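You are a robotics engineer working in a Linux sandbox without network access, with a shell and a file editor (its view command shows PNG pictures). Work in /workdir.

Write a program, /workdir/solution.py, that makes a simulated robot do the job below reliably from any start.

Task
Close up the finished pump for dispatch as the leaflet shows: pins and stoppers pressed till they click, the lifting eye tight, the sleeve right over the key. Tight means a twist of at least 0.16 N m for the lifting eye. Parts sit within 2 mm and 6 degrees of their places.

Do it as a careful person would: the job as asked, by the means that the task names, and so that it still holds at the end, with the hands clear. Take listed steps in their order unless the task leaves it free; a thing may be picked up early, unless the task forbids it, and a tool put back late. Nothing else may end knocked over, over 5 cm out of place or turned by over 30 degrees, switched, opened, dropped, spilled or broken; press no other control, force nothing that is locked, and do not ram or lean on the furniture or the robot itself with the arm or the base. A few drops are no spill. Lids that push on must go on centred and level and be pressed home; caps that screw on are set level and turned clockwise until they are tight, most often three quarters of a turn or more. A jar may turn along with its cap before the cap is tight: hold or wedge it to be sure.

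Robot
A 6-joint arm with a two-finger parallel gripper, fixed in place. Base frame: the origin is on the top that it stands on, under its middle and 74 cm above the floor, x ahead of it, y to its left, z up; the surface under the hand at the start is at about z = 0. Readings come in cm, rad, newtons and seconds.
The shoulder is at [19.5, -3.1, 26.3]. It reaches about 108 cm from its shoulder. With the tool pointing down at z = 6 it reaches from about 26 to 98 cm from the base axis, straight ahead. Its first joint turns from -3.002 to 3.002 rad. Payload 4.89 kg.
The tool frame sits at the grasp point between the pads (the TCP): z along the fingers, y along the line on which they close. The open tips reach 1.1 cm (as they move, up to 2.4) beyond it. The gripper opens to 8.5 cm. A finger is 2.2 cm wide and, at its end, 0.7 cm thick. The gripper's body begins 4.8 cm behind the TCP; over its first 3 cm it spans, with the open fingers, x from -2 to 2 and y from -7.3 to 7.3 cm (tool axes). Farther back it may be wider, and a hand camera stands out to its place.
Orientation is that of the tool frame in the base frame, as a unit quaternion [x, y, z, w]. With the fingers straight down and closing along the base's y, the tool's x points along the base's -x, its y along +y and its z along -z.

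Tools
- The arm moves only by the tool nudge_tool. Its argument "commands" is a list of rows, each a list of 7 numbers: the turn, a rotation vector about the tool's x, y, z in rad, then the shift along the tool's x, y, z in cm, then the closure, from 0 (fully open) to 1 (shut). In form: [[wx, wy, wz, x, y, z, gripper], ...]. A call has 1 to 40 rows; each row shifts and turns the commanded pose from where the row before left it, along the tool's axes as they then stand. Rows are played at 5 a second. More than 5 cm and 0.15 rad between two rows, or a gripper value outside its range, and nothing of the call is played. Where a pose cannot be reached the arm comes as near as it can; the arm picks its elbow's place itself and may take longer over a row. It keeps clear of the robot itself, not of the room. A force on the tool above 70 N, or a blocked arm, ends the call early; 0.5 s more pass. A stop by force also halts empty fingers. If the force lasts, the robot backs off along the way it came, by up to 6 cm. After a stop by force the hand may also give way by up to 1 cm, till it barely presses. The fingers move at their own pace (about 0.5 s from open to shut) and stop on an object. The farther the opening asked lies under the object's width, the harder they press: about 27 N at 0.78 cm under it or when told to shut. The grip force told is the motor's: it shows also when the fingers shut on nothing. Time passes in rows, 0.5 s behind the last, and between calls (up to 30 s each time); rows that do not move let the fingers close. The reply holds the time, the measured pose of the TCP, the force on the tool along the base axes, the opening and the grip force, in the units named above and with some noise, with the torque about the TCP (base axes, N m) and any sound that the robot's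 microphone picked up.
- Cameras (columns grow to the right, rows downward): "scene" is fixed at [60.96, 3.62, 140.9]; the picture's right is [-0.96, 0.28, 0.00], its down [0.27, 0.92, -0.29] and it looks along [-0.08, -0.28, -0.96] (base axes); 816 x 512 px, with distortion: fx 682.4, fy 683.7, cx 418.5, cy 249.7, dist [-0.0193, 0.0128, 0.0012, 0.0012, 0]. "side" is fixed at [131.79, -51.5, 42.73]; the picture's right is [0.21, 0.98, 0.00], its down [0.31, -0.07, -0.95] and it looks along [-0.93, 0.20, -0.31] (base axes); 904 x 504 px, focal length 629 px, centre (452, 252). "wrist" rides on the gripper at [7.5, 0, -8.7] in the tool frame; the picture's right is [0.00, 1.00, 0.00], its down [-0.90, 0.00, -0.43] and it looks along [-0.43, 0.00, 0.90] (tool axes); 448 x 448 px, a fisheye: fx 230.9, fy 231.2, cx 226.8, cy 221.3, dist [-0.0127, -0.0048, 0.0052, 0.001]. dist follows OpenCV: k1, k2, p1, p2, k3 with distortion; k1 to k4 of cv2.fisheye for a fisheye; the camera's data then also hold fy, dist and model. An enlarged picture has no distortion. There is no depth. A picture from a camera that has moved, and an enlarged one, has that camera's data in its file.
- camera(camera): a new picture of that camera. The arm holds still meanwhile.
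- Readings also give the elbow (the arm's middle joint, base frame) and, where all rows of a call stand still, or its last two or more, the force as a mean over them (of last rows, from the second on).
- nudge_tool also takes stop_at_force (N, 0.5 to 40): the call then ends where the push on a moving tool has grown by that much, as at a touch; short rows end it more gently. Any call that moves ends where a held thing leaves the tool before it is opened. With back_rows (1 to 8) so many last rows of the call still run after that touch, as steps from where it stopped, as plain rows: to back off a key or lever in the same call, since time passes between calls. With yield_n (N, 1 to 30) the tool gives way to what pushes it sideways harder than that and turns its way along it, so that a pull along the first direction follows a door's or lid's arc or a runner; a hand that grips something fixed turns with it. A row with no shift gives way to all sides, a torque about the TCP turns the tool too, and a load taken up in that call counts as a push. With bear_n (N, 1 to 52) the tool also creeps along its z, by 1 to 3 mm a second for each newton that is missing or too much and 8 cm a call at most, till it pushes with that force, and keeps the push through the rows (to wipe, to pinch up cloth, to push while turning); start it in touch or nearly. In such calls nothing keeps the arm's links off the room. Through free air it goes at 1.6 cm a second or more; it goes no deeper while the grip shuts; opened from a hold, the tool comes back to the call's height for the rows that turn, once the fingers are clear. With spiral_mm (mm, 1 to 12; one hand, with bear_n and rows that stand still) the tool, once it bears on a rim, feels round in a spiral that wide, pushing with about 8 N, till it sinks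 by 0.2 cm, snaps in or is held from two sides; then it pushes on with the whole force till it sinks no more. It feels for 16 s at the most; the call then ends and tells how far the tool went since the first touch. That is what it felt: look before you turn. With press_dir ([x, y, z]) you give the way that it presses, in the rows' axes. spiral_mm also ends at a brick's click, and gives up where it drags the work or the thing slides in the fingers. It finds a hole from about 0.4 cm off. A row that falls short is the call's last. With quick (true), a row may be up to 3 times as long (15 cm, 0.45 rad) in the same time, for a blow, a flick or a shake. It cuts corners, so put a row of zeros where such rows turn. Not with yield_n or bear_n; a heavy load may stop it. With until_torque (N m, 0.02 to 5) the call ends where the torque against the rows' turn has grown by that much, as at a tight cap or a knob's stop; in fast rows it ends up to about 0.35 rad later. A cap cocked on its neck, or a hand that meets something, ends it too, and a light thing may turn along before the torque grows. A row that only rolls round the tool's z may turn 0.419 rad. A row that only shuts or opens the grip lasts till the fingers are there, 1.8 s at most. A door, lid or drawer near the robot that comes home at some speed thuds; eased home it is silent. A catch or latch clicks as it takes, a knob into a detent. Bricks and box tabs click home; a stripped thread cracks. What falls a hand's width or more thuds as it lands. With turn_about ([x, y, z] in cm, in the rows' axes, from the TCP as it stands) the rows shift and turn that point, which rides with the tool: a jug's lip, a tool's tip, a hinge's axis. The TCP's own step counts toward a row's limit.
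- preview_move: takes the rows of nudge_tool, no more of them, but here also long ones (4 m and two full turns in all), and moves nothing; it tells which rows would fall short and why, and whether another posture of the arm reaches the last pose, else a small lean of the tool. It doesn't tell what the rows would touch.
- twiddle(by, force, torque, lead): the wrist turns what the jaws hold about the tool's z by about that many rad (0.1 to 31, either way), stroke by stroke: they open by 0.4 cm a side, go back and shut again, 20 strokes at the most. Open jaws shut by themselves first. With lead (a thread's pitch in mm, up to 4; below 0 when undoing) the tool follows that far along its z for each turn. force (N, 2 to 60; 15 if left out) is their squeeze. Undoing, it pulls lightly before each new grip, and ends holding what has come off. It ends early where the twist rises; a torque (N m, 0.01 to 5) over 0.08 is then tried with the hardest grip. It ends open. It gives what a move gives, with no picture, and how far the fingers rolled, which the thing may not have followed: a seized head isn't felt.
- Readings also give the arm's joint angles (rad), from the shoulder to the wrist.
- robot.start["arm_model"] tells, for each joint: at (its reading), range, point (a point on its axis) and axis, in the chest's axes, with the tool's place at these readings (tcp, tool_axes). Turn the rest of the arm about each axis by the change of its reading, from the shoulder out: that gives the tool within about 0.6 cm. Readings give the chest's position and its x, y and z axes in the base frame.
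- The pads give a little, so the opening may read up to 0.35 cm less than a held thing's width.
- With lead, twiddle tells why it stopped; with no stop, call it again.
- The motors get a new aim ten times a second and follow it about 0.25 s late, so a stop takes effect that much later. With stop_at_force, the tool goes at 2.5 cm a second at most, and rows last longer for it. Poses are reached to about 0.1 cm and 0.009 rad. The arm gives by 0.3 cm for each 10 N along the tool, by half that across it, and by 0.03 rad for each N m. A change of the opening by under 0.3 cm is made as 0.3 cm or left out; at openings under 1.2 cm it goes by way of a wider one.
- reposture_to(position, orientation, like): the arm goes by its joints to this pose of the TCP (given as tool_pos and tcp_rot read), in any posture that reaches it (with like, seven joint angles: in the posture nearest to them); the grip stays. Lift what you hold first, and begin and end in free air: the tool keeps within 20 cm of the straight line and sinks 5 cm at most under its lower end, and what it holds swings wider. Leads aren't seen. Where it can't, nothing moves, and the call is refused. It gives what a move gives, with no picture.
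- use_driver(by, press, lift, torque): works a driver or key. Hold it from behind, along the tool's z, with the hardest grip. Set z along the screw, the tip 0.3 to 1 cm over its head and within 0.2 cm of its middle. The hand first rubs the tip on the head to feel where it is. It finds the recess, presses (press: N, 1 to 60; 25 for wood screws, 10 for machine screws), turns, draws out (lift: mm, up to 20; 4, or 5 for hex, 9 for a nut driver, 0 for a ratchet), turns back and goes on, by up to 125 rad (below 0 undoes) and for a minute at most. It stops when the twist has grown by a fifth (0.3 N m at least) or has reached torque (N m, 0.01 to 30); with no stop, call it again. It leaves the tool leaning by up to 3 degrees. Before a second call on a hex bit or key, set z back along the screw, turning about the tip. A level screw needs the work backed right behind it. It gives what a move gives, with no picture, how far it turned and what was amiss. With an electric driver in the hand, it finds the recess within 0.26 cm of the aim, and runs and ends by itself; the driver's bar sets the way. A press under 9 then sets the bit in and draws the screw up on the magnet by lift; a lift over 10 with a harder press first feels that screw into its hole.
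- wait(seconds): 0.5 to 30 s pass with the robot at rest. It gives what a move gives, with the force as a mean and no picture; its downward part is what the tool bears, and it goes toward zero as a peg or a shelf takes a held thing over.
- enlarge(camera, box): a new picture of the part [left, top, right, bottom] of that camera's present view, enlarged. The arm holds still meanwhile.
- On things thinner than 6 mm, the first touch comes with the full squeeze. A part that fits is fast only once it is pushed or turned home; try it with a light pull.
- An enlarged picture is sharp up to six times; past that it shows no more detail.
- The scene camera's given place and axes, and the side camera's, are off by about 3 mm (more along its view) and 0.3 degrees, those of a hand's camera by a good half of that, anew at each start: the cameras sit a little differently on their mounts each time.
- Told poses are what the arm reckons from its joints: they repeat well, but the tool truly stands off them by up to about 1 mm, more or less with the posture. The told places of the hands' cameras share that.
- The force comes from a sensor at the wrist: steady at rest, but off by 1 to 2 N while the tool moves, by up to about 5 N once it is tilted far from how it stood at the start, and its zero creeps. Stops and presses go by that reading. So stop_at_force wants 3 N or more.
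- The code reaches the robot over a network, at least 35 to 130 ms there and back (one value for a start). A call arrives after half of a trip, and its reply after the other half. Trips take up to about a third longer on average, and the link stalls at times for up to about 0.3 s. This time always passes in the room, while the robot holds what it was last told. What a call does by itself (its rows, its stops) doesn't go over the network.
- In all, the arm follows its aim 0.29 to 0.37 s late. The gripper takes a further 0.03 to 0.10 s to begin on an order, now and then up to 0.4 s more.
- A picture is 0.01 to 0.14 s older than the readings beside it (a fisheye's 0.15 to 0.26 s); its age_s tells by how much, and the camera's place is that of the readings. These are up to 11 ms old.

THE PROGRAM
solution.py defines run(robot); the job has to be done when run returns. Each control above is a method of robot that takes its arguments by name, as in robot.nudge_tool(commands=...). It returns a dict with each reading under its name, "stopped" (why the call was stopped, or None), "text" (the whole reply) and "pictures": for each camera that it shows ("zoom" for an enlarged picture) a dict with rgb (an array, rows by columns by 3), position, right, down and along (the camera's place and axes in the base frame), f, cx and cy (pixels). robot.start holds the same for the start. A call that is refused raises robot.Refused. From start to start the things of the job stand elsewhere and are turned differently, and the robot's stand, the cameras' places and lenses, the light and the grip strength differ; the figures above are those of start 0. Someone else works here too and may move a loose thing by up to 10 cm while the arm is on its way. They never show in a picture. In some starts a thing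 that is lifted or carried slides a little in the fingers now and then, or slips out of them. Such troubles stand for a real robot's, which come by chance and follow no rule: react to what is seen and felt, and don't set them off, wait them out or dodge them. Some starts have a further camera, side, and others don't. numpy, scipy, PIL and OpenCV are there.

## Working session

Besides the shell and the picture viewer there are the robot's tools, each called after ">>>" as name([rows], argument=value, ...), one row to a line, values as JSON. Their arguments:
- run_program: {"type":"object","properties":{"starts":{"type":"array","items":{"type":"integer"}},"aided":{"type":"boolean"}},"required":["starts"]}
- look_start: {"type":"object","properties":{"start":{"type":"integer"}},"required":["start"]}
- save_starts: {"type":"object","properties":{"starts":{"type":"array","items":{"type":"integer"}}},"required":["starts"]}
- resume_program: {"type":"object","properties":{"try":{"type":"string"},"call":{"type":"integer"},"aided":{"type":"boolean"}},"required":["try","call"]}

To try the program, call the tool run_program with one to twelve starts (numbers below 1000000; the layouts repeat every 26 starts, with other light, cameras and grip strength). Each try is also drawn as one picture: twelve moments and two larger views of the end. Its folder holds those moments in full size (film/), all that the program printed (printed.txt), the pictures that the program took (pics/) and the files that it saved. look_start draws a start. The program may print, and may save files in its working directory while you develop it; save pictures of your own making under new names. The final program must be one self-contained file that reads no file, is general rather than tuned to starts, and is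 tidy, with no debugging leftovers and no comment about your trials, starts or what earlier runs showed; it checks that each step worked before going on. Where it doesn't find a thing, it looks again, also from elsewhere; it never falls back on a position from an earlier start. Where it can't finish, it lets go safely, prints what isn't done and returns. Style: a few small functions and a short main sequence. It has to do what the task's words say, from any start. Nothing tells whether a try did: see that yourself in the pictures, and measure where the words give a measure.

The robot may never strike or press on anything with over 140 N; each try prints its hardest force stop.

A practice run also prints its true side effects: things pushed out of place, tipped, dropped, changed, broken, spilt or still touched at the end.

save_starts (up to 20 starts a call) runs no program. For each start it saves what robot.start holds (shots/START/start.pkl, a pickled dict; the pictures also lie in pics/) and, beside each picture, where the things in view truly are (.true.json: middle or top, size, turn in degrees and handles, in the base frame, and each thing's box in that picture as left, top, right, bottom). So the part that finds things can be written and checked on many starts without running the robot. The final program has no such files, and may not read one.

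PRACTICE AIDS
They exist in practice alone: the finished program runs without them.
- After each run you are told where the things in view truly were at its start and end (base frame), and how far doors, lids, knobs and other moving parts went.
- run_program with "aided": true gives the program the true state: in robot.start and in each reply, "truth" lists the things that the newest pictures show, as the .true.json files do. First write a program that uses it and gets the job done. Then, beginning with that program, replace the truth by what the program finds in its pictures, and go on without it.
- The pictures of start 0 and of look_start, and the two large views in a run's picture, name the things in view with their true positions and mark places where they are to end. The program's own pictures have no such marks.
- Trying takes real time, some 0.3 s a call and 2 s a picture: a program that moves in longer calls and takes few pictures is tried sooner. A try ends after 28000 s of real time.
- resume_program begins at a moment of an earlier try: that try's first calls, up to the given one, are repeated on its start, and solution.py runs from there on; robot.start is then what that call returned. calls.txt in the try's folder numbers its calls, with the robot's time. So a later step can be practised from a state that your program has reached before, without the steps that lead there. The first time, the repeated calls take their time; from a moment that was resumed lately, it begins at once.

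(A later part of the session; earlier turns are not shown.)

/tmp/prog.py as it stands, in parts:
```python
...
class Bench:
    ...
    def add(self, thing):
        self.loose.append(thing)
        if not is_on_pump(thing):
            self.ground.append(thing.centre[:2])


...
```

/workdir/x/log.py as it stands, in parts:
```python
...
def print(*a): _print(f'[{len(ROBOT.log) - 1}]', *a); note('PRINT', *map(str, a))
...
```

```bash
cd /workdir && cat src/g_plan* && cat x/log.py
```

```text
# ---------------------------------------------------------------- choosing grasps

TILTS = np.radians([0, 15, -15, 30, -30, 38, -38, 45, -45, 53, -53, 60, -60])
LEVEL = 0.22                      # how far from level the fingers may close
LOOKOUT = 2.0                     # how far before its seat a part is looked at


@dataclass
class Plan:
    """How to take a part, and the pose to bring it to."""
    hold: Hold
    grip: np.ndarray              # the tool in the part's frame
    goal: np.ndarray
    cost: float
    seated: bool                  # false if the part is only laid down for a better grasp


def grasps(part, holds):
    """Every (hold, tool pose) that closes level on the part, with the pads just deep enough."""
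    off_centre = [(replace(hold, aside=aside, risk=hold.risk + 2), 0.0)
                  for hold in holds for aside in (-0.7, 0.7) if not hold.soft]
    for hold, tilt in [*itertools.product(holds, TILTS), *off_centre]:
        ground = part.pose @ pose(turn=UPTURNED) if hold.under else pose()
        lie = inv(ground) @ part.pose
        point = apply(lie, hold.height * Z[None])[0]
        sin, cos = math.sin(abs(tilt)), math.cos(tilt)
        behind = hold.bite * sin / cos
        before = min(hold.bite * cos / max(sin, 1e-6), 2.2 / cos - behind)
        slopes = abs(np.array(hold.axes) @ part.pose[2, :3])
        for axis in np.array(hold.axes)[slopes < min(LEVEL, slopes.min() + 0.05)]:
            across = unit(lie[:3, :3] @ axis * (1, 1, 0))
            ahead = math.copysign(1, tilt) * np.cross(across, Z)
            z = sin * ahead - cos * Z
            tip = point + (1.1 * sin - hold.bite) * Z + (1.1 * cos + (behind - before) / 2 + hold.aside) * ahead
            yield hold, ground @ frame(np.cross(across, z), z, tip - tip_reach(hold.width) * z + hold.nudge * across)


def is_on_pump(part):
    return part.centre[2] > 5


def hover(tools, hold, share=1.0):
    """Tool poses drawn back and up from a part, without bringing a finger nearer to it."""
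    back = share * (hold.rise * tools[..., 2, :3] * (1, 0, 1) - 4 * Z)
    result = tools.copy()
    result[..., :3, 3] = apply(tools, back[..., None, :])[..., 0, :]
    return result


def way_out(tools, hold, part):
    """The tool poses at which the part has come clear of where it lay."""
    if part.name == 'sleeve' and is_on_pump(part):
        return pose(part.pose[:3, 2] * (KINDS[part.name].entry + LOOKOUT)) @ tools
    return raised(tools, 3.5) if hold.rise else hover(tools, hold)


def pad_corners(tool, width):
    return apply(tool, np.array([(x, 0, tip_reach(width)) for x in (-1.1, 1.1)]))


def shortfall(name, hold, grip):
    """How far from home the part stands when the pads come down to its seat's rim."""
    kind = KINDS[name]
    return max(kind.short[0], kind.rim + 0.1 - pad_corners(grip, hold.gripped)[:, 2].min())


def sight_cost(tools, place, things):
    """A cost for each tool pose whose camera can't see the place."""
    eyes = (tools @ HAND_CAMERA)[:, None, :3, 3]
    rays = place + unit(eyes - place) * np.arange(3, 20, 0.8)[:, None]
    return 3.0 * (distances(things, rays, 1).min(1) < 0.9)


def visit_cost(tools, hold, place, things, more=()):
    """The cost of coming to each tool pose with the fingers open, and of leaving it."""
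    hand = hand_balls(hold.wide)
    cost = crowding(tools, hand, things) + 0.8 * np.arccos(-tools[:, 2, 2].clip(-1, 1)) ** 2
    for station in (hover(tools, hold), hover(tools, hold, 0.3), raised(tools, hold.rise), *more):
        open_ = np.isfinite(cost)
        cost[open_] += 0.2 * crowding(station[open_], hand, things)
    return cost + sight_cost(hover(tools, hold), place, things)


def scoop_cost(tools, hold, things):
    """A cost for each tool pose in which the closing fingers might catch another part as well."""
    jaws = np.array([(x, y, tip_reach(hold.width) - back) for x in (-1, 0, 1) for back in (0, 0.7)
                     for y in np.linspace(-0.5, 0.5, 7) * hold.wide])
    parts = [thing for thing in things if thing.name in KINDS and KINDS[thing.name].holds]
    return 8 * np.exp(-distances(parts, apply(tools, jaws), 3).min(1).clip(0) / 0.25)


def ranked_grasps(part, holds, things, shunned=()):
    """The grasps that can be taken as (cost, hold, grip), the cheapest first."""
    ranked = []
    for hold, group in itertools.groupby(grasps(part, holds), lambda grasp: grasp[0]):
        tools = np.array([tool for _, tool in group])
        costs = visit_cost(tools, hold, part.centre, things, [way_out(tools, hold, part)])
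        costs += hold.risk + scoop_cost(tools, hold, things)
        hand = hand_balls(hold.wide)
        costs[(distances([part], apply(tools, hand[:, :3] - hold.nudge * Y), 5) < hand[:, 3] - 0.05).any(1)] = np.inf
        if hold.soft:
            costs += 3 * crowding(raised(tools, 0.1), hand_balls(hold.shut), things)
        for bad, turn in itertools.product(shunned, spins(2)):
            costs += 6 * np.exp(-norm(tools - bad @ turn, axis=(1, 2)) / 0.7)
        ranked += [(cost, hold, inv(part.pose) @ tool) for cost, tool in zip(costs, tools) if cost < np.inf]
    return sorted(ranked, key=lambda grasp: grasp[0])


def best_way_in(name, hold, grip, goals, things):
    """Of the part's alike poses in its seat, the cheapest for this grip: (cost, pose)."""
    kind, short = KINDS[name], shortfall(name, hold, grip)
    if short > kind.short[1] + 1e-6:
        return np.inf, None
    ends, midway, before = (goals @ pose(out * Z) @ grip
                            for out in (short, kind.entry / 2 + 1, kind.entry + LOOKOUT))
    costs = visit_cost(ends, hold, goals[0, :3, 3], things, [midway, before]) + 0.5 * short
    return costs.min(), goals[costs.argmin()]


def direct_plan(part, goals, things, shunned=()):
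    """The cheapest way to carry the part straight into its seat, if there is one."""
    best, holds = None, [hold for hold in KINDS[part.name].holds if hold.firm]
    for cost, hold, grip in ranked_grasps(part, holds, things, shunned)[:40]:
        if best and cost >= best.cost - 0.3:
            break
        more, goal = best_way_in(part.name, hold, grip, goals, things)
        if cost + more < (best.cost if best else np.inf):
            best = Plan(hold, grip, goal, cost + more, True)
    return best


def ways_down(lies, hold, grip, spots, things):
    """Ways to lay a held part on the bench in one of these lies, as (cost, pose), the cheapest first."""
    lies = [lie for lie in lies if abs((lie @ grip)[2, 1]) < LEVEL and (lie @ grip)[2, 2] < -0.45]
    ways = []
    for spot, lie in itertools.product(spots, lies):
        drop = max(0, 0.1 - pad_corners(lie @ grip, hold.gripped)[:, 2].min())
        if drop < 0.7:
            goals = pose(spot) @ spins(12) @ lie
            ways += zip(visit_cost(raised(goals @ grip, drop), hold, spot + Z, things) + 2 * drop, goals)
    return sorted((way for way in ways if way[0] < np.inf), key=lambda way: way[0])


def detour_plan(part, goals, things, spots, shunned=()):
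    """A way to lay the part down so that it can go to its seat from there, or at least lies better."""
    kind, makeshift = KINDS[part.name], None
    cramped = [replace(hold, rise=0, nudge=nudge, risk=abs(nudge)) for hold in kind.holds for nudge in (-0.7, 0, 0.7)]
    ranked = ranked_grasps(part, kind.holds, things, shunned) or ranked_grasps(part, cramped, things, shunned)
    for turn in sorted([*kind.rests, *kind.leans], key=lambda turn: norm(turn - kind.rests[0])):
        lies = ways_to_lie(part.name, [turn])
        options = ((cost, hold, grip, ways_down(lies, hold, grip, spots, things)) for cost, hold, grip in ranked)
        for cost, hold, grip, ways in itertools.islice((option for option in options if option[3]), 12):
            outcomes = [(3 + cost + more, lie, settled(part.at(lie))) for more, lie in ways[:24:2]]
            plans = [Plan(hold, grip, lie, price + onward.cost, False) for price, lie, laid in outcomes
                     if (onward := direct_plan(laid, goals, things))]
            if plans:
                return min(plans, key=lambda plan: plan.cost)
            if makeshift is None:
                price, lie, _ = max(outcomes, key=lambda outcome: len(ranked_grasps(outcome[2], kind.holds, things)))
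                makeshift = Plan(hold, grip, lie, 30 + price, False)
    return makeshift


import pickle, time, traceback, base64
class Logged:
    def __init__(s, robot):
        s._r, s.start, s.Refused = robot, dict(robot.start), robot.Refused
        s.log = [('start', {}, s.pack(robot.start))] * (1 + (RESUME['call'] if 'RESUME' in globals() else 0))
    def pack(s, reply):
        out = {k: v for k, v in reply.items() if k != 'pictures'}; out['pictures'] = {}
        for k, p in (reply.get('pictures') or {}).items():
            out['pictures'][k] = {**{a: b for a, b in p.items() if a != 'rgb'}}
        return out
    def __getattr__(s, name):
        def call(**kw):
            if 'RESUME' in globals() and len(s.log) > RESUME['call'] + RESUME.get('budget', 400): raise KeyboardInterrupt
            reply = getattr(s._r, name)(**kw); s.log.append((name, kw, s.pack(reply))); return reply
        return call
NOTES, LINES = [], []
def note(*a, **k):
    NOTES.append((len(ROBOT.log) - 1, a, plain(k)))
    LINES.append(' '.join([f'[{len(ROBOT.log) - 1}]', *[str(np.round(x, 2) if isinstance(x, (float, np.ndarray)) else x) for x in a]]))
_print = print
def print(*a): _print(f'[{len(ROBOT.log) - 1}]', *a); note('PRINT', *map(str, a))
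def plain(x):
    if isinstance(x, Thing):
        b = x.shape.blocks[0]
        return ('thing', x.name, x.pose.copy(), (b.half_x, b.half_y, b.at.copy()))
    if isinstance(x, (list, tuple)): return [plain(y) for y in x]
    if isinstance(x, dict): return {k: plain(v) for k, v in x.items()}
    return x.copy() if isinstance(x, np.ndarray) else x
def unplain(x):
    if isinstance(x, (list, tuple)) and len(x) >= 3 and isinstance(x[0], str) and x[0] == 'thing':
        shape = Shape(1, plain=[Block(x[3][0], x[3][1], 1, 0, 14)]) if x[1] == 'bin' else seal_shape(x[3][0], at=x[3][2] if np.ndim(x[3][2]) else np.diag([1, x[3][2], 1, 1])) if 'seal' in x[1] and len(x) > 3 else SHAPES.get(x[1])
        return Thing(x[1], shape, x[2])
    if isinstance(x, (list, tuple)): return [unplain(y) for y in x]
    if isinstance(x, dict): return {k: unplain(v) for k, v in x.items()}
    return x
_fill, _take_stock, _run, ALL_SEATS = fill, take_stock, run, list(SEATS)
def fill(arm, bench, seat):
    lenses = {k: {**{a: b for a, b in p.items() if a != 'rgb'}, 'shape': p['rgb'].shape} for k, p in ROBOT.start['pictures'].items()}
    note('STATE', ALL_SEATS.index(seat), seat.name, round(time.process_time()), state=dict(arm={k: v for k, v in vars(arm).items() if k not in ('robot', 'hold')}, bench=vars(bench), lenses=lenses))
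    if 'RESUME' in globals() and ALL_SEATS.index(seat) > RESUME['last']: raise KeyboardInterrupt
    return _fill(arm, bench, seat)
_scan, _hunt, SURVEYS = scan, hunt, []
def scan(arm, bench, side):
    n = len(ROBOT.log); _scan(arm, bench, side)
    if len(ROBOT.log) > n: note('SCAN', len(ROBOT.log) - n, 'lacks', bench.lacking(), round(time.process_time()))
def hunt(arm, bench, near):
    n = len(ROBOT.log); _hunt(arm, bench, near); SURVEYS.append(len(ROBOT.log) - n)
    note('SURVEY', SURVEYS[-1], 'lacks', bench.lacking(), round(time.process_time()))
    if sum(SURVEYS) > 500: print('too many surveys'); raise KeyboardInterrupt
def take_stock(arm):
    if 'RESUME' not in globals(): return _take_stock(arm)
    state = unplain(RESUME['state']); vars(arm).update(state['arm']); bench = Bench(**state['bench'])
    if 'experiment' in globals(): experiment(arm, bench); raise KeyboardInterrupt
    return bench
def run(robot):
    global ROBOT
    np.set_printoptions(precision=3, suppress=True, linewidth=200)
    ROBOT = Logged(robot); t0 = time.process_time()
    if 'RESUME' in globals():
        ROBOT.start = dict(tool_pos=[0, 0, 0], tcp_rot=[0, 0, 0, 1], ft_force=[0] * 3, torque=[0] * 3, gripper_width=0, gripper_force=0, pictures={k: {**p, 'rgb': np.zeros(p['shape'])} for k, p in RESUME['state']['lenses'].items()})
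        del SEATS[:RESUME['seat']]
    if 'ONLY' in globals(): SEATS[:] = [ALL_SEATS[i] for i in ONLY]
    try:
        _run(ROBOT)
    except KeyboardInterrupt: pass
    except Exception:
        print(traceback.format_exc()[-900:])
    finally:
        pickle.dump((ROBOT.log, NOTES), open('log.pkl', 'wb')); open('notes.txt', 'w').write('\n'.join(LINES) + '\n'); _print('calls', len(ROBOT.log), 'cpu', round(time.process_time() - t0))
```

```bash
cd /workdir && cat src/h_find*
```

```text
# ---------------------------------------------------------------- finding things

WANTED = ['rest', 'rack', *(seat.name for seat in SEATS)]
WORK_AREA = 55                    # how far from the pump things are looked for


@dataclass
class Bench:
    """What is known to stand on the bench."""
    pump: Thing
    fixed: list = field(default_factory=list)
    loose: list = field(default_factory=list)
    fitted: list = field(default_factory=list)        # parts in their seats, in the pump's frame
    ground: list = field(default_factory=list)        # places where the bench has borne something
    hints: list = field(default_factory=list)         # (match, thing) that the scene camera left in doubt
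    mistakes: list = field(default_factory=list)      # places where the scene camera is not to be trusted
    shunned: list = field(default_factory=list)       # grasps that went wrong

    def assembly(self):
        return [self.pump, *(part.at(self.pump.pose @ part.pose) for part in self.fitted)]

    def things(self, but=None):
        return [STAND, *self.assembly(), *self.fixed, *(t for t in self.loose if t is not but)]

    def lacking(self):
        names = [thing.name for thing in self.loose + self.fitted]
        return [name for name in KINDS if names.count(name) < WANTED.count(name)]

    def inset(self, places):
        """How far within the proven part of the bench each place lies."""
        hull = cv2.convexHull(np.float32([*self.ground, *(thing.centre[:2] for thing in [self.pump, *self.fixed])]))
        return np.array([cv2.pointPolygonTest(hull, (x, y), True) for x, y, _ in places])

    def is_free(self, place):
        """Whether a part at this place is not one already known, nor a seat's or a proven look-alike."""
        parts = [thing for thing in self.loose if KINDS[thing.name].holds]
        return (all(norm(part.centre - place) > min(2.5, 0.7 * part.shape.radius) for part in parts)
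                and all(norm(self.part_at(seat).centre - place) > 0.7 for seat in SEATS)
                and sum(norm(mistake - place) < 1 for mistake in self.mistakes) < 3)

    def part_at(self, seat):
        """The seat's part, as it would sit there."""
        return Thing(seat.name, SHAPES[seat.name], self.pump.pose @ seat.pose)

    def perched(self, name):
        """Parts of this name, as they would stand on their holders."""
        return [Thing(name, SHAPES[name], holder.pose @ pose(place))
                for holder in self.loose for on, place in KINDS[name].perches if holder.name == on]

    def add(self, thing):
        self.loose.append(thing)
        if not is_on_pump(thing):
            self.ground.append(thing.centre[:2])


def bearing(place):
    return math.atan2(place[1] - SHOULDER[1], place[0] - SHOULDER[0])


def stand_by(arm, angle, things):
    """Takes the hand high up, toward this bearing."""
    arm.travel(links(np.array([[np.clip(angle, -1.8, 1.8), 0, 1.5, 1.5, PI / 2, 0]]))[0][0], things)


def find_pump(arm):
    shape, ahead = SHAPES['pump'], bearing(arm.pose[:3, 3])
    for swing in (0, 1, -1):
        if swing:
            stand_by(arm, ahead + swing, [STAND])
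        picture = arm.scene_picture()
        for spot in spots(picture, shape, detailed, TOP)[:25]:
            guesses = [Thing('pump', shape, pose(spot * (1, 1, 0)) @ spin) for spin in spins(90)]
            score, pump = best_of(guesses, picture, 9)
            if score > 0.45:
                return pump
    raise Setback('the pump is not in sight')


def pointing(place, back, tilts):
    """Tool poses that point at the place from so far back, from all round."""
    return np.vstack([pose(place) @ spins(12) @ pose(turn=(PI + tilt) * Y) @ pose(-back * Z) for tilt in tilts])


def viewpoints(place, back, things, tilts=(0, 0.4, -0.4, 0.8)):
    """Tool poses from which to look at the place, and the cost of each."""
    tools = pointing(place, back, tilts)
    costs = crowding(tools, hand_balls(8.5), things) + crowding(raised(tools, -3), hand_balls(8.5), things)
    return tools, costs + sight_cost(tools, place, things) + 2 + 2 * tools[:, 2, 2]


def go_and_look(arm, place, back, things, tilts=(0, 0.4, -0.4, 0.8), earlier=()):
    """Points the hand at the place, from another side than in the earlier pictures, if it can."""
    tools, costs = viewpoints(place, back, things, tilts)
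    costs += 0.03 * norm(tools - arm.pose, axis=(1, 2))
    for picture in earlier:
        apart = unit((tools @ HAND_CAMERA)[:, :3, 3] - place) - unit(picture.eye - place)
        costs += 3 * np.exp(-(norm(apart, axis=1) / 0.5) ** 2)
    for best in np.argsort(costs)[:min(3, np.isfinite(costs).sum())]:
        with suppress(Setback):
            arm.travel(tools[best], things)
            return True
    return False


def reconcile(rough, sightings):
    """The pump's pose, and the camera's error on its mount, that explain these (picture, pump) best."""
    slack = np.array([1, 1, 0.05, 0.001, 0.001, 0.03, 0.2, 0.2, 0.2, 0.004, 0.004, 0.004])
    points = np.array([(x, y, TOP) for x in range(-8, 16, 2) for y in (-4, 0, 4)])

    def poses(amounts):
        shift, turn, camera_shift, camera_turn = np.split(amounts * slack, 4)
        return rough.pose @ pose(shift, turn), pose(camera_shift, camera_turn)

    def misses(amounts):
        (pump_pose, mount), rows = poses(amounts), [amounts]
        for picture, pump in sightings:
            seen = apply(pump.pose, points)
            drawn = apply(picture.pose @ inv(picture.pose @ mount) @ pump_pose, points)
            miss = (picture.project(drawn) - picture.project(seen))[picture.shows(seen)]
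            rows.append(miss.ravel() / picture.pixels_per_cm(seen.mean(0)) / (0.02 * len(miss) ** 0.5))
        return np.concatenate(rows)

    return poses(least_squares(misses, np.zeros(12)).x)


def calibrate(arm, bench):
    """Looks at the pump from several sides, which tells its pose and how both cameras sit."""
    pictures, sightings, rough, arm.mount_error = [], [], bench.pump, pose()
    for x, back, tilts in ((2, 20, [0]), (SMALL_PORT, 9, [0]), (LARGE_PORT, 9, [0]), (SMALL_PORT, 10, [0.5, -0.5]),
                           (LARGE_PORT, 10, [0.5, -0.5]), (BOSS, 8, [0])):
        place = apply(rough.pose, np.array([(x, 0, TOP)]))[0]
        if go_and_look(arm, place, back, bench.things(), tilts, pictures):
            pictures.append(arm.hand_picture(place, 0.45 * back + 4))
            pump = best_of([rough], pictures[-1], 2.5)[1]
            score, pump = refined(pump, pictures[-1], pose(place), [0.3, 0.3, 0.3, 0.005, 0.005, 0.02], 0.4)
            sightings += [(pictures[-1], pump)] if score > 0.4 else []
    if len(sightings) < 3:
        raise Setback('the pump is not where the scene camera shows it')
    pump_pose, arm.mount_error = reconcile(rough, sightings)
    bench.pump, arm.scene_error = rough.at(pump_pose), pump_pose @ inv(rough.pose) @ arm.scene_error


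def find_leaflet(pump, picture):
    """The leaflet, which stands alongside the pump: (match, thing)."""
    guesses = [Thing('leaflet', SHAPES['leaflet'], pump.pose @ side @ pose((x, y, 0), turn * Z))
               for side in spins(2) for x in (-12, -4, 4, 12) for y in (18, 26, 34, 42)
               for turn in np.linspace(-0.48, 0.48, 17)]
    return best_of(guesses, picture, 5.5)


def find_bins(pump, picture):
    """Boxes round the tall blue things."""
    ticks = np.arange(-90, 90)
    cells = np.stack(np.meshgrid(ticks, ticks, [0]), -1)[:, :, 0]
    ground = apply(pump.pose, cells)
    blue = blue_areas(picture) * ~blue_islet(picture, picture.scale())
    tall = np.min([cv2.remap(blue, picture.project(ground + z * Z).astype(np.float32), None,
                             cv2.INTER_NEAREST, borderMode=cv2.BORDER_REPLICATE) for z in (1, 10)], 0)
    tall *= picture.shows(ground + Z, 0) & (distances([pump, STAND], ground + Z, 4) > 3)
    for x, y, wide, deep, area in cv2.connectedComponentsWithStats(tall)[2][1:]:
        if area > 10:
            shape = Shape(1, plain=[Block(wide / 2 + 1, deep / 2 + 1, 1, 0, 14)])
            yield Thing('bin', shape, pump.pose @ pose(cells[y, x] + (wide / 2, deep / 2, 0)))


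def turned(thing, angle):
    return thing.at(pose(thing.centre, angle * Z) @ pose(-thing.centre) @ thing.pose)


def turned_about(thing):
    """The thing, turned on the spot in each way that looks different."""
    fold = KINDS[thing.name].fold if abs(thing.pose[2, 2]) > 0.99 else 1
    count = 2 * math.ceil(thing.shape.radius / thing.shape.grain)
    return [turned(thing, 2 * PI * i / count) for i in range(1 if fold == ROUND else count // fold)]


def on_holders(name, picture, bench):
    """How well a thing of this name fits each of its perches: (match, thing)."""
    return [best_of(turned_about(thing), picture, 0.4, bench.things()) for thing in bench.perched(name)]


def on_bench(name, picture, bench):
    """Where things of this name seem to lie on the bench: (match, thing)."""
    kind, shape, known = KINDS[name], SHAPES[name], bench.things()
    places = spots(picture, shape, kind.cue, 1)
    places = places[~picture.hidden(places * (1, 1, 0.2), known)]
    lying = [Thing(name, shape, pose(place * (1, 1, 0)) @ resting(name, kind.rests[0])) for place in places
             if norm(place - bench.pump.centre) < WORK_AREA and bench.is_free(place)]
    return [best_of(turned_about(thing), picture, 0.7 * shape.radius, known) for thing in lying]


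def refit(rough, picture, screens):
    """The thing, slid and turned any way round on its support to fit the picture: (match, thing)."""
    thing = best_of(turned_about(rough), picture, min(2, rough.shape.radius), screens)[1]
    return surest(best_of([way], picture, 0, screens) for way in (thing, turned(thing, PI)))


def confirm(rough, arm, bench):
    """Adds the thing to the bench if a closer picture bears it out; returns whether it did."""
    known, sure = bench.things(), KINDS[rough.name].sure
    score, thing = refit(rough, arm.scene_picture(rough.centre, rough.shape.radius + 1.5), known)
    points = apply(thing.pose, thing.shape.skin)
    stands_clear = distances(known, points[points[:, 2] < 0.4], 1).min(initial=1) > 0.5       # no mere corner
    is_trusted = stands_clear and all(norm(thing.centre - place) > 1 for place in bench.mistakes)
    note('confirm', thing.name, score, thing.centre, is_trusted, thing=thing)  #DEV
    if score > sure and is_trusted and bench.is_free(thing.centre):
        bench.add(thing)
    elif score > 0.5 * sure:
        bench.hints.append((score - 0.2 * (not is_trusted), thing))
    return thing in bench.loose


def scene_views(arm, bench):
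    """Ever more of the scene camera's pictures, each with the way in which it is searched."""
    yield arm.scene_picture(), on_bench
    for holder in [thing for thing in bench.loose if not KINDS[thing.name].holds]:
        yield arm.scene_picture(holder.centre, holder.shape.radius + 1), on_holders
    for place in sorted(grid(WORK_AREA, 24), key=lambda place: abs(place) @ (1, 3, 0)):
        yield arm.scene_picture(apply(bench.pump.pose, place[None])[0], 20), on_bench


def scan(arm, bench, side):
    """Finds the things that are lacking, if they lie in their usual way and in the scene camera's sight."""
    if bench.lacking():
        stand_by(arm, bearing(bench.pump.centre) + side, bench.things())
    views, tried = scene_views(arm, bench), []
    while bench.lacking() and (view := next(views, None)):
        picture, sightings = view
        for name in bench.lacking():
            fits = sightings(name, picture, bench) if SHAPES[name].grain * picture.scale() > 0.6 else []
            for rough in distinct(fit for fit in fits if fit[0] > 0.65 * KINDS[name].sure):
                is_new = all(norm(rough.centre - thing.centre) > 0.5 for thing in tried if thing.name == name)
                if is_new and name in bench.lacking() and bench.is_free(rough.centre):
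                    confirm(rough, arm, bench)
                    tried.append(rough)


def two_views(arm, place, radius, things):
    """Close pictures of what is within radius of the place, from two sides."""
    pictures = []
    for _ in range(2):
        go_and_look(arm, place, 6 + radius, things, earlier=pictures)
        pictures.append(arm.hand_picture(place, radius + 2.5))
    return pictures


def unsupported(thing, others):
    """By how much the thing would be sunk in the bench or in another, or float over all that could bear it."""
    points, cores = apply(thing.pose, thing.shape.corners), apply(thing.pose, thing.shape.cores)
    lowest, solids = points[:, 2].min(), [other for other in others if other.name != 'rack']
    return max(-lowest - 0.2, -distances(solids, points, 0).min() - 0.3, -2 * distances(solids, cores, 0).min(initial=0),
               min(lowest, distances(others, points, 2).min()) - 0.3)


def fit_freely(name, place, pictures, known):
    """The thing near the place in these two pictures, tipped in any way: (match, thing)."""
    shape, fits = SHAPES[name], []
    blur, slack = shape.radius / 14, [0.3, 0.3, 0.3, 0.15, 0.15, 0.15]
    offsets = grid(shape.radius, 2 * blur)
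    depths = np.outer(np.arange(-2, 3, blur), unit(pictures[0].eye - place))

    def rough(way):
        first, thing = placed(Thing(name, shape, pose(place) @ way), pictures[0], offsets, blur)
        second, thing = placed(thing, pictures[1], depths, blur)
        return first + second, thing

    for tip in np.radians(np.arange(0, KINDS[name].tip + 1, 15)):
        for _, thing in sorted(map(rough, attitudes(name, tip)), key=lambda fit: -fit[0])[:5]:
            thing.pose = align([thing], pictures, pose(thing.centre), slack, 3 * blur, known) @ thing.pose
            score, thing = agreed(thing, pictures, pose(thing.centre), slack, blur, known)
            fits.append((score - unsupported(thing, known), thing))
    note('rank', np.argmax([f[0] for f in fits]))  #DEV
    return surest(fits)


def fit_anyhow(name, place, pictures, bench):
    """The thing near the place, on its holder or on the bench unless it is plainly tipped: (match, thing)."""
    known = bench.things()
    score, tipped = fit_freely(name, place, pictures, known)
    plain = [thing for thing in bench.perched(name) if norm(thing.centre - tipped.centre) < 1]
    plain += [tipped.at(pose(tipped.centre * (1, 1, 0)) @ resting(name, turn)) for turn in KINDS[name].rests]
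    plain = [refit(thing, picture, known)[1] for thing in plain for picture in pictures]
    fits = [agreed(thing, pictures, pose(thing.centre), [0.3, 0.3, 0.05, 0, 0, 0.15], 0.3, known) for thing in plain]
    note('free', score, tipped.centre, 'plain', np.array([f[0] for f in fits]))  #DEV
    return surest([(score - 0.1, tipped), *((fit - unsupported(thing, known), thing) for fit, thing in fits)])


def inspect(arm, bench, guesses):
    """Looks closely at these guesses in turn, and adds the lacking things that are really there."""
    for guess in guesses:
        if guess.name in bench.lacking() and bench.is_free(guess.centre):
            pictures = two_views(arm, guess.centre, 1.5 * guess.shape.radius, bench.things())
            score, thing = fit_anyhow(guess.name, guess.centre, pictures, bench)
            for back, p in ((2, pictures[0]), (0, pictures[1])): note('locate', guess.name, score, thing.centre, thing.pose[:3, 2], thing=thing, lead=guess.centre, camera=p.pose, back=back, screens=p.screens[0].pose, w=arm.opening)  #DEV
            if score > KINDS[guess.name].sure and bench.is_free(thing.centre):
                bench.add(thing)


def locate(arm, bench, name, place):
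    """Looks down with the hand's camera for a lacking thing that lies within some 12 cm of the place."""
    kind, shape, known = KINDS[name], SHAPES[name], bench.things()
    if name not in bench.lacking() or not go_and_look(arm, place, 18, known, (0, 0.4, 0.8)):
        return
    picture = arm.hand_picture(place, 12)
    ends = picture.place_of(picture.project(spots(picture, shape, kind.cue, place[2])), 0)
    hits = [first_hit(picture.eye, end, known) for end in ends]
    guesses = [Thing(name, shape, pose(hit) @ resting(name, kind.rests[0])) for hit in hits]
    guesses += [thing for thing in bench.perched(name) if picture.shows(thing.centre)]
    fits = [best_of(turned_about(guess), picture, shape.radius) for guess in guesses]
    fits = [(score - 0.02 * norm(thing.centre - place), thing) for score, thing in fits
            if score > 0.2 and bench.is_free(thing.centre)]
    note('leads', name, place, len(guesses), [(round(s, 2), *t.centre.round()) for s, t in sorted(fits, key=lambda f: -f[0])[:1]], wide=picture.pose, bench=vars(bench))  #DEV
    inspect(arm, bench, distinct(fits)[:3])


def hunt(arm, bench, near):
    """Looks for what is lacking: with the scene camera, then closely at its hints, then from near outward."""
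    for side in (1.3, -1.3):
        scan(arm, bench, side)
    hints, bench.hints = [hint for hint in bench.hints if hint[1].name in bench.lacking()], []
    inspect(arm, bench, distinct(hint for hint in hints if bench.is_free(hint[1].centre))[:8])
    places = apply(bench.pump.pose, grid(WORK_AREA, 15))
    for place in sorted(places[bench.inset(places) > -10], key=lambda place: norm(place - near)):
        for name in bench.lacking():
            locate(arm, bench, name, place)


def review(arm, bench, name, place):
    """Keeps what still lies as it did, and looks for the rest: first for this part, near this place."""
    stand_by(arm, bearing(bench.pump.centre) + 1.3, bench.things())
    earlier, bench.loose = bench.loose, []
    inspect(arm, bench, [thing for thing in earlier if not confirm(thing, arm, bench)])
    locate(arm, bench, name, place)
    hunt(arm, bench, place)


def find_mouth(arm, bench, sleeve):
    """Looks at one end of the sleeve, to make sure which is the open one."""
    tools, costs = viewpoints(sleeve.centre, 10, bench.things())
    facing = unit((tools @ HAND_CAMERA)[:, :3, 3] - sleeve.centre) @ sleeve.pose[:3, 2]
    best = np.argmin(costs - 8 * abs(facing).clip(0, 0.7))
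    if costs[best] == np.inf:
        return
    arm.travel(tools[best], bench.things())
    picture, others = arm.hand_picture(sleeve.centre, 5.5), bench.things(but=sleeve)
    end_for_end = pose(2 * sleeve.shape.centre, PI * Y)
    open_toward = sleeve.at(sleeve.pose @ end_for_end) if facing[best] > 0 else sleeve
    score, open_toward = best_of([open_toward], picture, 0.6, others)
    note('mouth', score, match(Thing('mouth', MOUTH, open_toward.pose), picture, others), facing[best], thing=open_toward, tool=arm.pose, w=arm.opening)  #DEV
    if score < 0.8 * KINDS['sleeve'].sure:
        raise Setback('the sleeve is not where it was')
    is_open = match(Thing('mouth', MOUTH, open_toward.pose), picture, others) > 0.6
    sleeve.pose = open_toward.pose if is_open else open_toward.pose @ end_for_end


def take_stock(arm):
    """Learns where everything stands."""
    bench = Bench(find_pump(arm))
    sighted = []
    for side in (1.3, -1.3):
        stand_by(arm, bearing(bench.pump.centre) + side, bench.things())
        picture = arm.scene_picture()
        sighted.append((*find_leaflet(bench.pump, picture), picture))
        if sighted[-1][0] > 0.4:
            break
    score, leaflet, picture = surest(sighted)
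    note('leaflet', score, leaflet.pose[:3, 3], thing=leaflet)  #DEV
    bench.fixed = [leaflet, *find_bins(bench.pump, picture)]
    calibrate(arm, bench)
    for thing in bench.fixed:
        thing.pose = arm.scene_error @ thing.pose
    note('pump', bench.pump.pose[:3, 3], arm.mount_error[:3, 3], pump=bench.pump, mount=arm.mount_error, scene=arm.scene_error)  #DEV
    hunt(arm, bench, bench.pump.centre)
    return bench
```

```bash
cd /workdir && cat src/i_skills*
```

```text
# ---------------------------------------------------------------- looking at a seat

def pump_shift(bench, picture, place, screens):
    """How the pump appears moved near the place in this picture, through the arm's small errors."""
    slack = [0.07, 0.07, 0.07, 0.002, 0.002, 0.005]
    return align(bench.assembly(), [picture], pose(place), slack, 0.22, screens)


def contrast(pictures, home, inner, outer):
    """By how much red, green and blue are lighter on the inner line than on the outer, at this seat."""
    return np.mean([p.colour(apply(home.pose, inner)) - p.colour(apply(home.pose, outer)) for p in pictures], 0)


def seal_in_view(home, pictures):
    """The seal in its port or on the port's rim; None if the port's blue ledge lies bare."""
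    radius, overhang = home.shape.blocks[0].half_x + 0.1, 0
    rim = apply(home.pose @ spins(48), np.array([(radius, -0.01, 0.5), (radius, 0.01, 0.5)]))
    for picture in pictures:
        edges = nearest_edges(picture, picture.project(rim), 0.5 * picture.pixels_per_cm(home.centre))[0]
        beyond = norm((picture.place_of(edges, rim[0, 0, 2]) - home.centre)[:, :2], axis=1) - radius
        overhang = max(overhang, np.percentile(beyond, 90))
    tint = contrast(pictures, home, circle(radius - 0.4, 0.45), circle(radius + 0.25, 0.45)) @ (-1, 0, 1)
    for back, picture in ((2, pictures[0]), (0, pictures[1])): note('examine', home.name, overhang, tint, thing=home, camera=picture.pose, back=back, screens=picture.screens[0].pose, w=5)  #DEV
    if overhang > 0.11:
        return best_of([home.at(home.pose @ pose(0.35 * Z))], pictures[0], radius)[1]
    return home if tint < 0.11 else None


def part_in_view(home, pictures, others):
    """The part in its seat or just above it; None if there is none."""
    kind, grain, fits = KINDS[home.name], home.shape.grain, []
    if home.name == 'key': note('keyway', contrast(pictures, home, loop(1.4, 0.2, 0.2, 0.6), loop(2.2, 1.1, 1, 0)).mean())  #DEV
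    if home.name == 'key' and contrast(pictures, home, loop(1.4, 0.2, 0.2, 0.6), loop(2.2, 1.1, 1, 0)).mean() > 0:
        return None                                   # the bare keyway has the key's outline, but is light
    for out, picture in itertools.product(np.linspace(0, kind.entry, 1 + math.ceil(kind.entry / 0.6)), pictures):
        guesses = [home.at(home.pose @ pose(out * Z) @ way)
                   for way in spins(48)[:1 if kind.fold == ROUND else 48 // kind.fold]]
        part, tilt = search(guesses, picture, grid(0.7 if out else 0.2, grain), 0.6 * grain, others), 0.12 if out else 0.05
        fits.append(agreed(part, pictures, part.pose, [0.15, 0.15, 0.3, tilt, tilt, 0.1], 0.35, others))
    score, part = surest(fits)
    for back, picture in ((2, pictures[0]), (0, pictures[1])): note('examine', home.name, score, match(part, picture, others), np.array([f[0] for f in fits]), (inv(home.pose) @ part.pose)[:3, 3], turn_between(home.pose, part.pose), thing=part, camera=picture.pose, back=back, screens=picture.screens[0].pose, w=1)  #DEV
    return part if score > kind.sure and (inv(home.pose) @ part.pose)[2, 3] > -0.25 else None


def examine(arm, bench, seat):
    """The part that lies in or on the seat, as seen from two sides; None if there is none."""
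    home = bench.part_at(seat)
    pictures = two_views(arm, home.centre, home.shape.radius, [*bench.things(), home])
    for picture in pictures:
        picture.pose = inv(pump_shift(bench, picture, home.centre, [home])) @ picture.pose
    return seal_in_view(home, pictures) if 'seal' in seat.name else part_in_view(home, pictures, bench.assembly())


def misfit(bench, seat, part):
    """How far the part is off its seat: sideways, outward, and in its turn."""
    home = bench.part_at(seat)
    offset = (part.centre - home.centre) @ home.pose[:3, :3]
    turns = np.array([turn_between(home.pose @ spin, part.pose) for spin in spins(seat.fold)])
    return norm(offset[:2]), offset[2], norm(turns * (1, 1, seat.fold < ROUND), axis=1).min()


def is_home(bench, seat, part):
    limits = (0.25, 0.35 if seat.name in ('pin', 'sleeve') else 0.2, 0.11)        # these are felt home
    return part is not None and np.all(np.less(misfit(bench, seat, part), limits))


def is_started(bench, seat, part):
    """Whether the part has found its seat, and only has to be nudged, pressed or screwed home."""
    return part is not None and np.all(np.less(misfit(bench, seat, part), (*KINDS[seat.name].astray, 0.2)))


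# ---------------------------------------------------------------- fetching a part

def free_spots(bench, part):
    """A few places on the bench, within easy reach, with much room round them."""
    places = apply(bench.pump.pose, grid(WORK_AREA, 2)) * (1, 1, 0)
    room = distances(bench.things(but=part), places + 0.3 * Z, 10) - part.shape.radius
    inside = bench.inset(places)
    merit = np.minimum(room, inside) - 0.25 * (abs(norm((places - SHOULDER)[:, :2], axis=1) - 60) - 12).clip(0)
    merit[(room < 1) | (inside < 2)] = -np.inf
    chosen = []
    while merit.max() > -np.inf and len(chosen) < 4:
        chosen.append(places[merit.argmax()])
        merit[norm(places - chosen[-1], axis=1) < 8] = -np.inf
    return chosen


def choose(bench, seat):
    """The part that is easiest to bring to this seat, or that is in its way, and the plan for it."""
    goals = bench.pump.pose @ seat.pose @ spins(seat.fold)
    parts = [part for part in bench.loose if part.name == seat.name]
    parts = list(filter(is_on_pump, parts)) or parts
    options = [(part, direct_plan(part, goals, bench.things(but=part), bench.shunned)) for part in parts]
    if not any(plan and plan.cost < 7 + plan.hold.risk for _, plan in options):
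        options += [(part, detour_plan(part, goals, bench.things(but=part), free_spots(bench, part), bench.shunned))
                    for part in parts]
    options = [(part, plan) for part, plan in options if plan]
    if not options:
        bench.mistakes += [part.centre for part in parts]
        raise Setback(f'no {seat.name} is to be had')
    return min(options, key=lambda option: option[1].cost)


def in_fingers(arm, part, hold, grip):
    """The part in the tool's frame, once the fingers have centred it and perhaps squashed it."""
    held = part.at(inv(arm.pose) @ part.pose)
    held.pose[1, 3] = inv(grip)[1, 3] + hold.nudge
    if hold.soft:
        squash = np.diag([1, (arm.opening + 0.15) / hold.width, 1, 1])
        held.shape = seal_shape(hold.width / 2, at=inv(held.pose) @ squash @ held.pose)
    return held


def approach(arm, bench, part, plan):
    """Hovers over the part and corrects its pose; returns whether it lies as the plan takes it to."""
    arm.grasp = part.pose @ plan.grip
    arm.grip(plan.hold.wide)
    arm.travel(hover(arm.grasp, plan.hold), bench.things())
    picture, others = arm.hand_picture(part.centre, part.shape.radius + 1.2), bench.things(but=part)
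    (score, expected), (better, moved) = best_of([part], picture, 0.25, others), refit(part, picture, others)
    sure = KINDS[part.name].sure
    note('hover', part.name, score, expected.centre - part.centre, 'MOVED' if better > max(score + 0.1, sure) else '', better, len(outline([part], picture, others)) / len(outline([part], picture)), thing=moved if better > max(score + 0.1, sure) else expected, tool=arm.pose, w=arm.opening)  #DEV
    if better > max(score + 0.1, sure):
        part.pose = moved.pose
        return False
    if score > 0.8 * sure:
        part.pose = expected.pose
    elif len(outline([part], picture, others)) > 0.8 * len(outline([part], picture)):       # nothing hides it
        bench.loose.remove(part)
        bench.mistakes.append(part.centre)
        raise Setback(f'the {part.name} is not where it was')
    return True


def pick_up(arm, bench, part, plan):
    tool, arm.clicked = part.pose @ plan.grip, False
    bench.loose.remove(part)
    arm.settle(hover(tool, plan.hold, 0.25))
    if arm.feel(tool, 5, 0.2) < 0.2:
        arm.grip(plan.hold.shut)
        arm.held, arm.hold = in_fingers(arm, part, plan.hold, plan.grip), plan.hold
    note('gripped', arm.opening, arm.squeeze, plan.hold.width, (inv(tool) @ arm.pose)[:3, 3], bool(arm.held))  #DEV
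    if not arm.is_holding():
        let_go(arm, plan.hold)
        raise Setback(f'the fingers missed the {part.name}')
    if arm.feel(way_out(arm.pose, plan.hold, part), 18, 0.4) > 1:
        let_go(arm, plan.hold)
        raise Setback(f'the {part.name} does not come along')
    check_grip(arm)


def let_go(arm, hold):
    """Opens the fingers and draws back."""
    arm.held = None
    arm.grip(hold.wide)
    arm.move(hover(arm.pose, hold))


def check_grip(arm):
    if not arm.is_holding():
        raise Setback(f'the {arm.held.name} slipped out of the fingers')


def lay_down(arm, bench, lie):
    part, tool = Thing(arm.held.name, SHAPES[arm.held.name], lie), lie @ inv(arm.held.pose)
    tool = raised(tool, max(0, 0.1 - pad_corners(tool, arm.hold.gripped)[:, 2].min()))
    arm.travel(raised(tool, 3), bench.things())
    check_grip(arm)
    arm.move(raised(tool, 1.5))
    arm.feel(tool, 4)
    let_go(arm, arm.hold)
    locate(arm, bench, part.name, part.centre)


def put_aside(arm, bench):
    """Lays the held part on a free spot, tilted as little as its lie on the bench allows."""
    grip, name = inv(arm.held.pose), arm.held.name
    upright = resting(name, turn_between(pose(), pose(turn=PI * Y) @ arm.held.pose))
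    for lies in (ways_to_lie(name, KINDS[name].rests), [upright]):
        ways = ways_down(lies, arm.hold, grip, free_spots(bench, arm.held), bench.things())
        if ways:
            return lay_down(arm, bench, ways[0][1])
    raise Setback(f'there is no room to put the {name} down')


def fetch(arm, bench, seat):
    """Gets a part for the seat into the hand, by way of a better place if need be; returns its goal."""
    for _ in range(6):
        for part in bench.loose:
            if part.name == seat.name == 'sleeve' and not is_on_pump(part):
                find_mouth(arm, bench, part)
        part, plan = choose(bench, seat)
        note('PLAN', seat.name, plan.cost, plan.seated, part.centre, 'width', plan.hold.width, 'tilts', np.degrees(np.arccos(-np.array([(part.pose @ plan.grip)[2, 2], (plan.goal @ plan.grip)[2, 2]]).clip(-1, 1))).round())  #DEV
        if approach(arm, bench, part, plan):
            pick_up(arm, bench, part, plan)
            if plan.seated:
                return plan.goal
            lay_down(arm, bench, plan.goal)
    raise Setback(f'the {seat.name} does not come to lie well')


# ---------------------------------------------------------------- fitting a part

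def find_in_hand(arm, picture, screens, trust):
    """The held part in the picture: near where it was, unless having slid fits better by more than trust."""
    part, grain = arm.held.at(arm.pose @ arm.held.pose), arm.held.shape.grain
    pads = arm.pose @ pose((tip_reach(arm.opening) - 0.5) * Z)
    score, steady = refined(part, picture, pads, [0.2, 0.1, 0.05, 0.02, 0.03, 0.04], 0.35, screens)
    offsets, fits = grid(1, grain) @ pads[:3, [0, 2, 1]].T, []
    for angle in np.linspace(-0.6, 0.6, 9):
        swung = steady.at(pads @ pose(turn=angle * Y) @ inv(pads) @ steady.pose)
        fit, swung = placed(swung, picture, offsets, 0.6 * grain, screens)
        fits.append((fit - 0.4 * abs(angle), swung))
    better, slid = refined(surest(fits)[1], picture, pads, [0.2, 0.03, 0.2, 0.02, 0.1, 0.04], 0.2, screens)
    note('hand', part.name, score, (inv(pads) @ steady.pose @ inv(part.pose) @ pads)[:3, 3], turn_between(pads, steady.pose @ inv(part.pose) @ pads), 'SLID' if score < 0.3 or better - 0.8 * norm(turn_between(steady.pose, slid.pose)) > score + trust else 'slid', better, (inv(pads) @ slid.pose @ inv(part.pose) @ pads)[:3, 3], turn_between(pads, slid.pose @ inv(part.pose) @ pads), arm.squeeze, thing=steady, held=arm.held, tool=arm.pose, w=arm.opening)  #DEV
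    if max(score, better - 0.15) < 0.3:
        raise Setback(f'the {part.name} does not lie well in the fingers')
    return slid if score < 0.3 or better - 0.8 * norm(turn_between(steady.pose, slid.pose)) > score + trust else steady


def line_up(arm, bench, goal, trust):
    """Looks at the held part before its seat: corrects its pose in the hand and returns the seat's."""
    arm.travel(goal @ pose((KINDS[arm.held.name].entry + LOOKOUT) * Z) @ inv(arm.held.pose), bench.things())
    check_grip(arm)
    part = arm.held.at(arm.pose @ arm.held.pose)
    picture = arm.hand_picture((part.centre + goal[:3, 3]) / 2, part.shape.radius + 3)
    part = find_in_hand(arm, picture, bench.assembly(), trust)
    arm.held.pose = inv(arm.pose) @ part.pose
    note('pump', (pump_shift(bench, picture, goal[:3, 3], [part]) @ goal)[:3, 3] - goal[:3, 3])  #DEV
    return pump_shift(bench, picture, goal[:3, 3], [part]) @ goal


def try_in(arm, goal):
    """Feels the held part into its seat, as far as the fingers can take it; returns whether it went."""
    kind, grip, inward = KINDS[arm.held.name], inv(arm.held.pose), -goal[:3, 2]
    short = shortfall(arm.held.name, arm.hold, grip)

    def is_in():
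        note('in', (inv(goal) @ arm.pose @ arm.held.pose)[:3, 3], short, arm.force, bool(arm.stopped), arm.clicked, arm.squeeze)  #DEV
        check_grip(arm)
        *aside, out = (inv(goal) @ arm.pose @ arm.held.pose)[:3, 3]
        return norm(aside) < 0.5 and out < max(kind.caught, short + 0.15)

    if short > kind.short[1] + 0.3:
        raise Setback(f'the {arm.held.name} has slid too far in the fingers')
    arm.settle(goal @ pose((kind.entry + 0.6) * Z) @ grip)
    arm.feel(goal @ pose((short - GIVE * kind.push) * Z) @ grip, max(4, kind.push))
    if kind.push and not is_in():
        arm.bear(inward, kind.push, 3, spiral_mm=4)
        note('SPIRAL', arm.text[-130:])  #DEV
    if is_in() and kind.push and short < 0.1:
        arm.bear(inward, kind.push, 12, yield_n=2)
    if is_in():
        return True
    arm.move(goal @ pose((kind.entry + LOOKOUT) * Z) @ grip)
    return False


def set_in(arm, bench, goal):
    if not any(try_in(arm, line_up(arm, bench, goal, trust)) for trust in (0.17, 0.06, 0.06)):
        raise Setback(f'the {arm.held.name} does not go in')
    let_go(arm, arm.hold)


def centre_seal(arm, bench, seat):
    """Nudges a seal that has stayed on its port's rim to the middle, from two sides in turn."""
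    if not is_started(bench, seat, seal := examine(arm, bench, seat)) or is_home(bench, seat, seal):
        return seal
    home, hold = bench.part_at(seat), KINDS[seat.name].holds[1]
    tools = np.array([tool for _, tool in grasps(home.at(home.pose @ pose(0.5 * Z)), [hold])])
    costs, way = visit_cost(tools, hold, home.centre, bench.things()), unit((seal.centre - home.centre) * (1, 1, 0))
    for _ in range(2):
        tool = tools[np.argmin(costs - 10 * abs(tools[:, :3, 1] @ way))]
        arm.grip(hold.width + 2.6)
        arm.travel(raised(tool, 2), bench.things())
        arm.feel(tool, 4)
        arm.grip(hold.width - 0.15)
        let_go(arm, hold)
        way = tool[:3, 0]
    return examine(arm, bench, seat)


def press(arm, bench, seat):
    """Presses a pin or a stopper with the shut fingertips until it clicks home."""
    part = bench.part_at(seat)
    top = apply(part.pose, part.shape.corners.max(0) * Z[None])[0]
    tools = np.array([raised(tool, 1.1 * abs(tool[2, 0])) for tool in pointing(top, tip_reach(0), [0, 0.25, -0.25])])
    costs = crowding(raised(tools, 0.1), hand_balls(0), bench.things()) + crowding(raised(tools, 3, 4), hand_balls(0), [])
    tool = tools[np.argmin(costs + 20 * abs(tools[:, 2, 0]) + 0.2 * norm(tools - arm.pose, axis=(1, 2)))]
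    arm.grip(0)
    arm.travel(raised(tool, 3), [*bench.things(), part])
    arm.settle(raised(tool, 1.5))
    for force in (26, 38):
        out = arm.feel(raised(tool, -GIVE * force - 0.4), force) - GIVE * force - 0.4
        note('press', out, arm.force, bool(arm.stopped), arm.clicked, abs(tool[2, 0]))  #DEV
        if out < 0.2 and arm.clicked:
            break
    arm.move(raised(tool, 3))
    if out >= 0.2:
        raise Setback(f'the {seat.name} sticks before it clicks')
    return examine(arm, bench, seat)


def screw_in(arm, bench, seat):
    """Turns the eye, half a turn at a time, until it is tight."""
    eye = examine(arm, bench, seat)
    if not is_started(bench, seat, eye):
        raise Setback('the eye does not stand in its hole')
    home = bench.part_at(seat)
    across = eye.pose[:3, 0] @ home.pose[:3, :2]
    eye.pose = home.pose @ pose(misfit(bench, seat, eye)[1] * Z, math.atan2(across[1], across[0]) * Z)
    tool = next(tool for _, tool in grasps(eye, KINDS['eye'].holds[:1]))
    roll = joints(tool)[0, 5]
    start = (roll + PI / 2) % PI - PI / 2             # the wrist's angle at which the first stroke begins
    tool = tool @ pose(turn=(start - roll) * Z)
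    arm.grip(5.2)
    arm.travel(raised(tool, 4), [*bench.things(), eye])
    for _ in range(24):
        arm.settle(tool)
        arm.grip(0)
        rows = math.ceil((PI / 2 - start) / 0.085)
        arm.send([(0, 0, (PI / 2 - start) / rows, 0, 0, 0)] * rows, bear_n=3, until_torque=0.25)
        note('stroke', arm.pose[:3, 3], arm.opening, arm.force, arm.torque, (arm.stopped or '')[:50])  #DEV
        arm.aim, tight = arm.pose, 'torque' in (arm.stopped or '')
        tool = raised(tool, arm.pose[2, 3] - tool[2, 3]) @ pose(turn=(-PI / 2 - start) * Z)
        start = -PI / 2
        arm.grip(5.2)
        if tight:
            arm.move(raised(arm.pose, 4))
            return examine(arm, bench, seat)
        arm.move(tool @ pose(turn=PI / 2 * Z))
    raise Setback('the eye does not get tight')


FASTENERS = {'large seal': centre_seal, 'small seal': centre_seal, 'pin': press, 'stopper': press, 'eye': screw_in}


# ---------------------------------------------------------------- the job

def free_hand(arm, bench):
    if arm.is_holding():
        put_aside(arm, bench)
    arm.held = None


def regroup(arm, bench, seat):
    """After a setback: frees the hand and looks for the parts anew; returns the one at the seat, if any."""
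    place = first_hit(arm.pose[:3, 3], arm.pose[:3, 3] * (1, 1, 0), bench.things())
    free_hand(arm, bench)
    bench.loose = [thing for thing in bench.loose if not is_on_pump(thing)]
    part = examine(arm, bench, seat)
    if part is None:
        review(arm, bench, seat.name, place)
    return part


def fill(arm, bench, seat):
    """Fills one seat, trying anew where something goes wrong; returns whether it is filled."""
    fastened = False
    for attempt in range(16):
        try:
            part = regroup(arm, bench, seat) if attempt else None
            if part is None and all(thing.name != seat.name for thing in bench.loose):
                print(f'{seat.name}: there is none to be found')
                break
            if not is_home(bench, seat, part) and (fastened or not is_started(bench, seat, part)):
                fastened = False
                bench.loose += [part] if part else []
                set_in(arm, bench, fetch(arm, bench, seat))
            fastened = True
            part = FASTENERS.get(seat.name, examine)(arm, bench, seat)
            if not is_home(bench, seat, part):
                raise Setback(f'the {seat.name} does not sit right')
            bench.fitted.append(part.at(inv(bench.pump.pose) @ part.pose))
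            return True
        except (Setback, arm.robot.Refused) as trouble:
            print(f'{seat.name}: {trouble}')
            bench.shunned.append(arm.grasp)
    return False


def run(robot):
    arm, bench, todo = Arm(robot), None, list(SEATS)
    try:
        bench = take_stock(arm)
        while todo and fill(arm, bench, todo[0]):
            todo.pop(0)
        free_hand(arm, bench)
        stand_by(arm, bearing(bench.pump.centre) + 1, bench.things())
    except (Setback, robot.Refused) as trouble:
        print(trouble)
    print('Not fitted: ' + ', '.join(seat.name for seat in todo) if todo else 'The pump is closed up.')
```

```bash
cd /workdir && cat > final.sh <<'EOF'
#!/bin/bash
# final.sh [target]: the program without its development lines
cd /workdir; cat src/[a-w]_*.py | grep -v '#DEV$' > ${1:-solution.py}; python -m py_compile ${1:-solution.py} && wc -l ${1:-solution.py}
EOF
chmod +x final.sh; ./final.sh /tmp/final.py; awk 'length>120{print FILENAME": "FNR": "length": "$0}' /tmp/final.py; python -m pyflakes /tmp/final.py 2>&1 | head; python - <<'EOF'
import ast,re
src=open('/tmp/final.py').read(); t=ast.parse(src)
names=set()
for n in ast.walk(t):
    if isinstance(n,(ast.FunctionDef,ast.ClassDef)): names.add(n.name)
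    if isinstance(n,ast.Name) and isinstance(n.ctx,ast.Store): names.add(n.id)
    if isinstance(n,ast.Attribute) and isinstance(n.ctx,ast.Store): names.add(n.attr)
    if isinstance(n,ast.arg): names.add(n.arg)
    if isinstance(n,ast.alias): names.add(n.asname or n.name)
print([n for n in names if len(re.findall(r'\b'+re.escape(n)+r'\b',src))<2])
# locals stored and never loaded
for f in ast.walk(t):
    if isinstance(f,ast.FunctionDef):
        st={n.id for n in ast.walk(f) if isinstance(n,ast.Name) and isinstance(n.ctx,ast.Store)}|{a.arg for a in f.args.args}
        ld={n.id for n in ast.walk(f) if isinstance(n,ast.Name) and isinstance(n.ctx,ast.Load)}
        u=st-ld-{'_','self'}
        if u: print(f.name,u)
print(sorted(((f.end_lineno-f.lineno+1,f.name) for f in ast.walk(t) if isinstance(f,ast.FunctionDef)),reverse=True)[:12])
EOF
grep -n "note(" /tmp/final.py
```

```text
1898 /tmp/final.py
/tmp/final.py: 126: 123:         self.cores = np.reshape([b.at[:3] @ (0, 0, (b.bottom + b.top) / 2, 1) for b in self.blocks if not b.bore], (-1, 3))
/tmp/final.py: 1400: 121:     return max(-lowest - 0.2, -distances(solids, points, 0).min() - 0.3, -2 * distances(solids, cores, 0).min(initial=0),
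/tmp/final.py: 1554: 123:         part, tilt = search(guesses, picture, grid(0.7 if out else 0.2, grain), 0.6 * grain, others), 0.12 if out else 0.05
/tmp/final.py: 1796: 122:     costs = crowding(raised(tools, 0.1), hand_balls(0), bench.things()) + crowding(raised(tools, 3, 4), hand_balls(0), [])
python3.13: No module named pyflakes
[]
detailed {'scale'}
take_stock {'score'}
cue {'scale'}
[(31, 'align'), (28, 'screw_in'), (23, 'fill'), (22, 'try_in'), (20, 'pump_shape'), (19, 'reconcile'), (19, 'links'), (18, 'press'), (18, 'grasps'), (18, 'gaps'), (18, 'fit_freely'), (18, 'detour_plan')]
748:        self.note(robot.start)
751:    def note(self, reply):
770:        self.note(self.robot.nudge_tool(commands=commands, **options))
```

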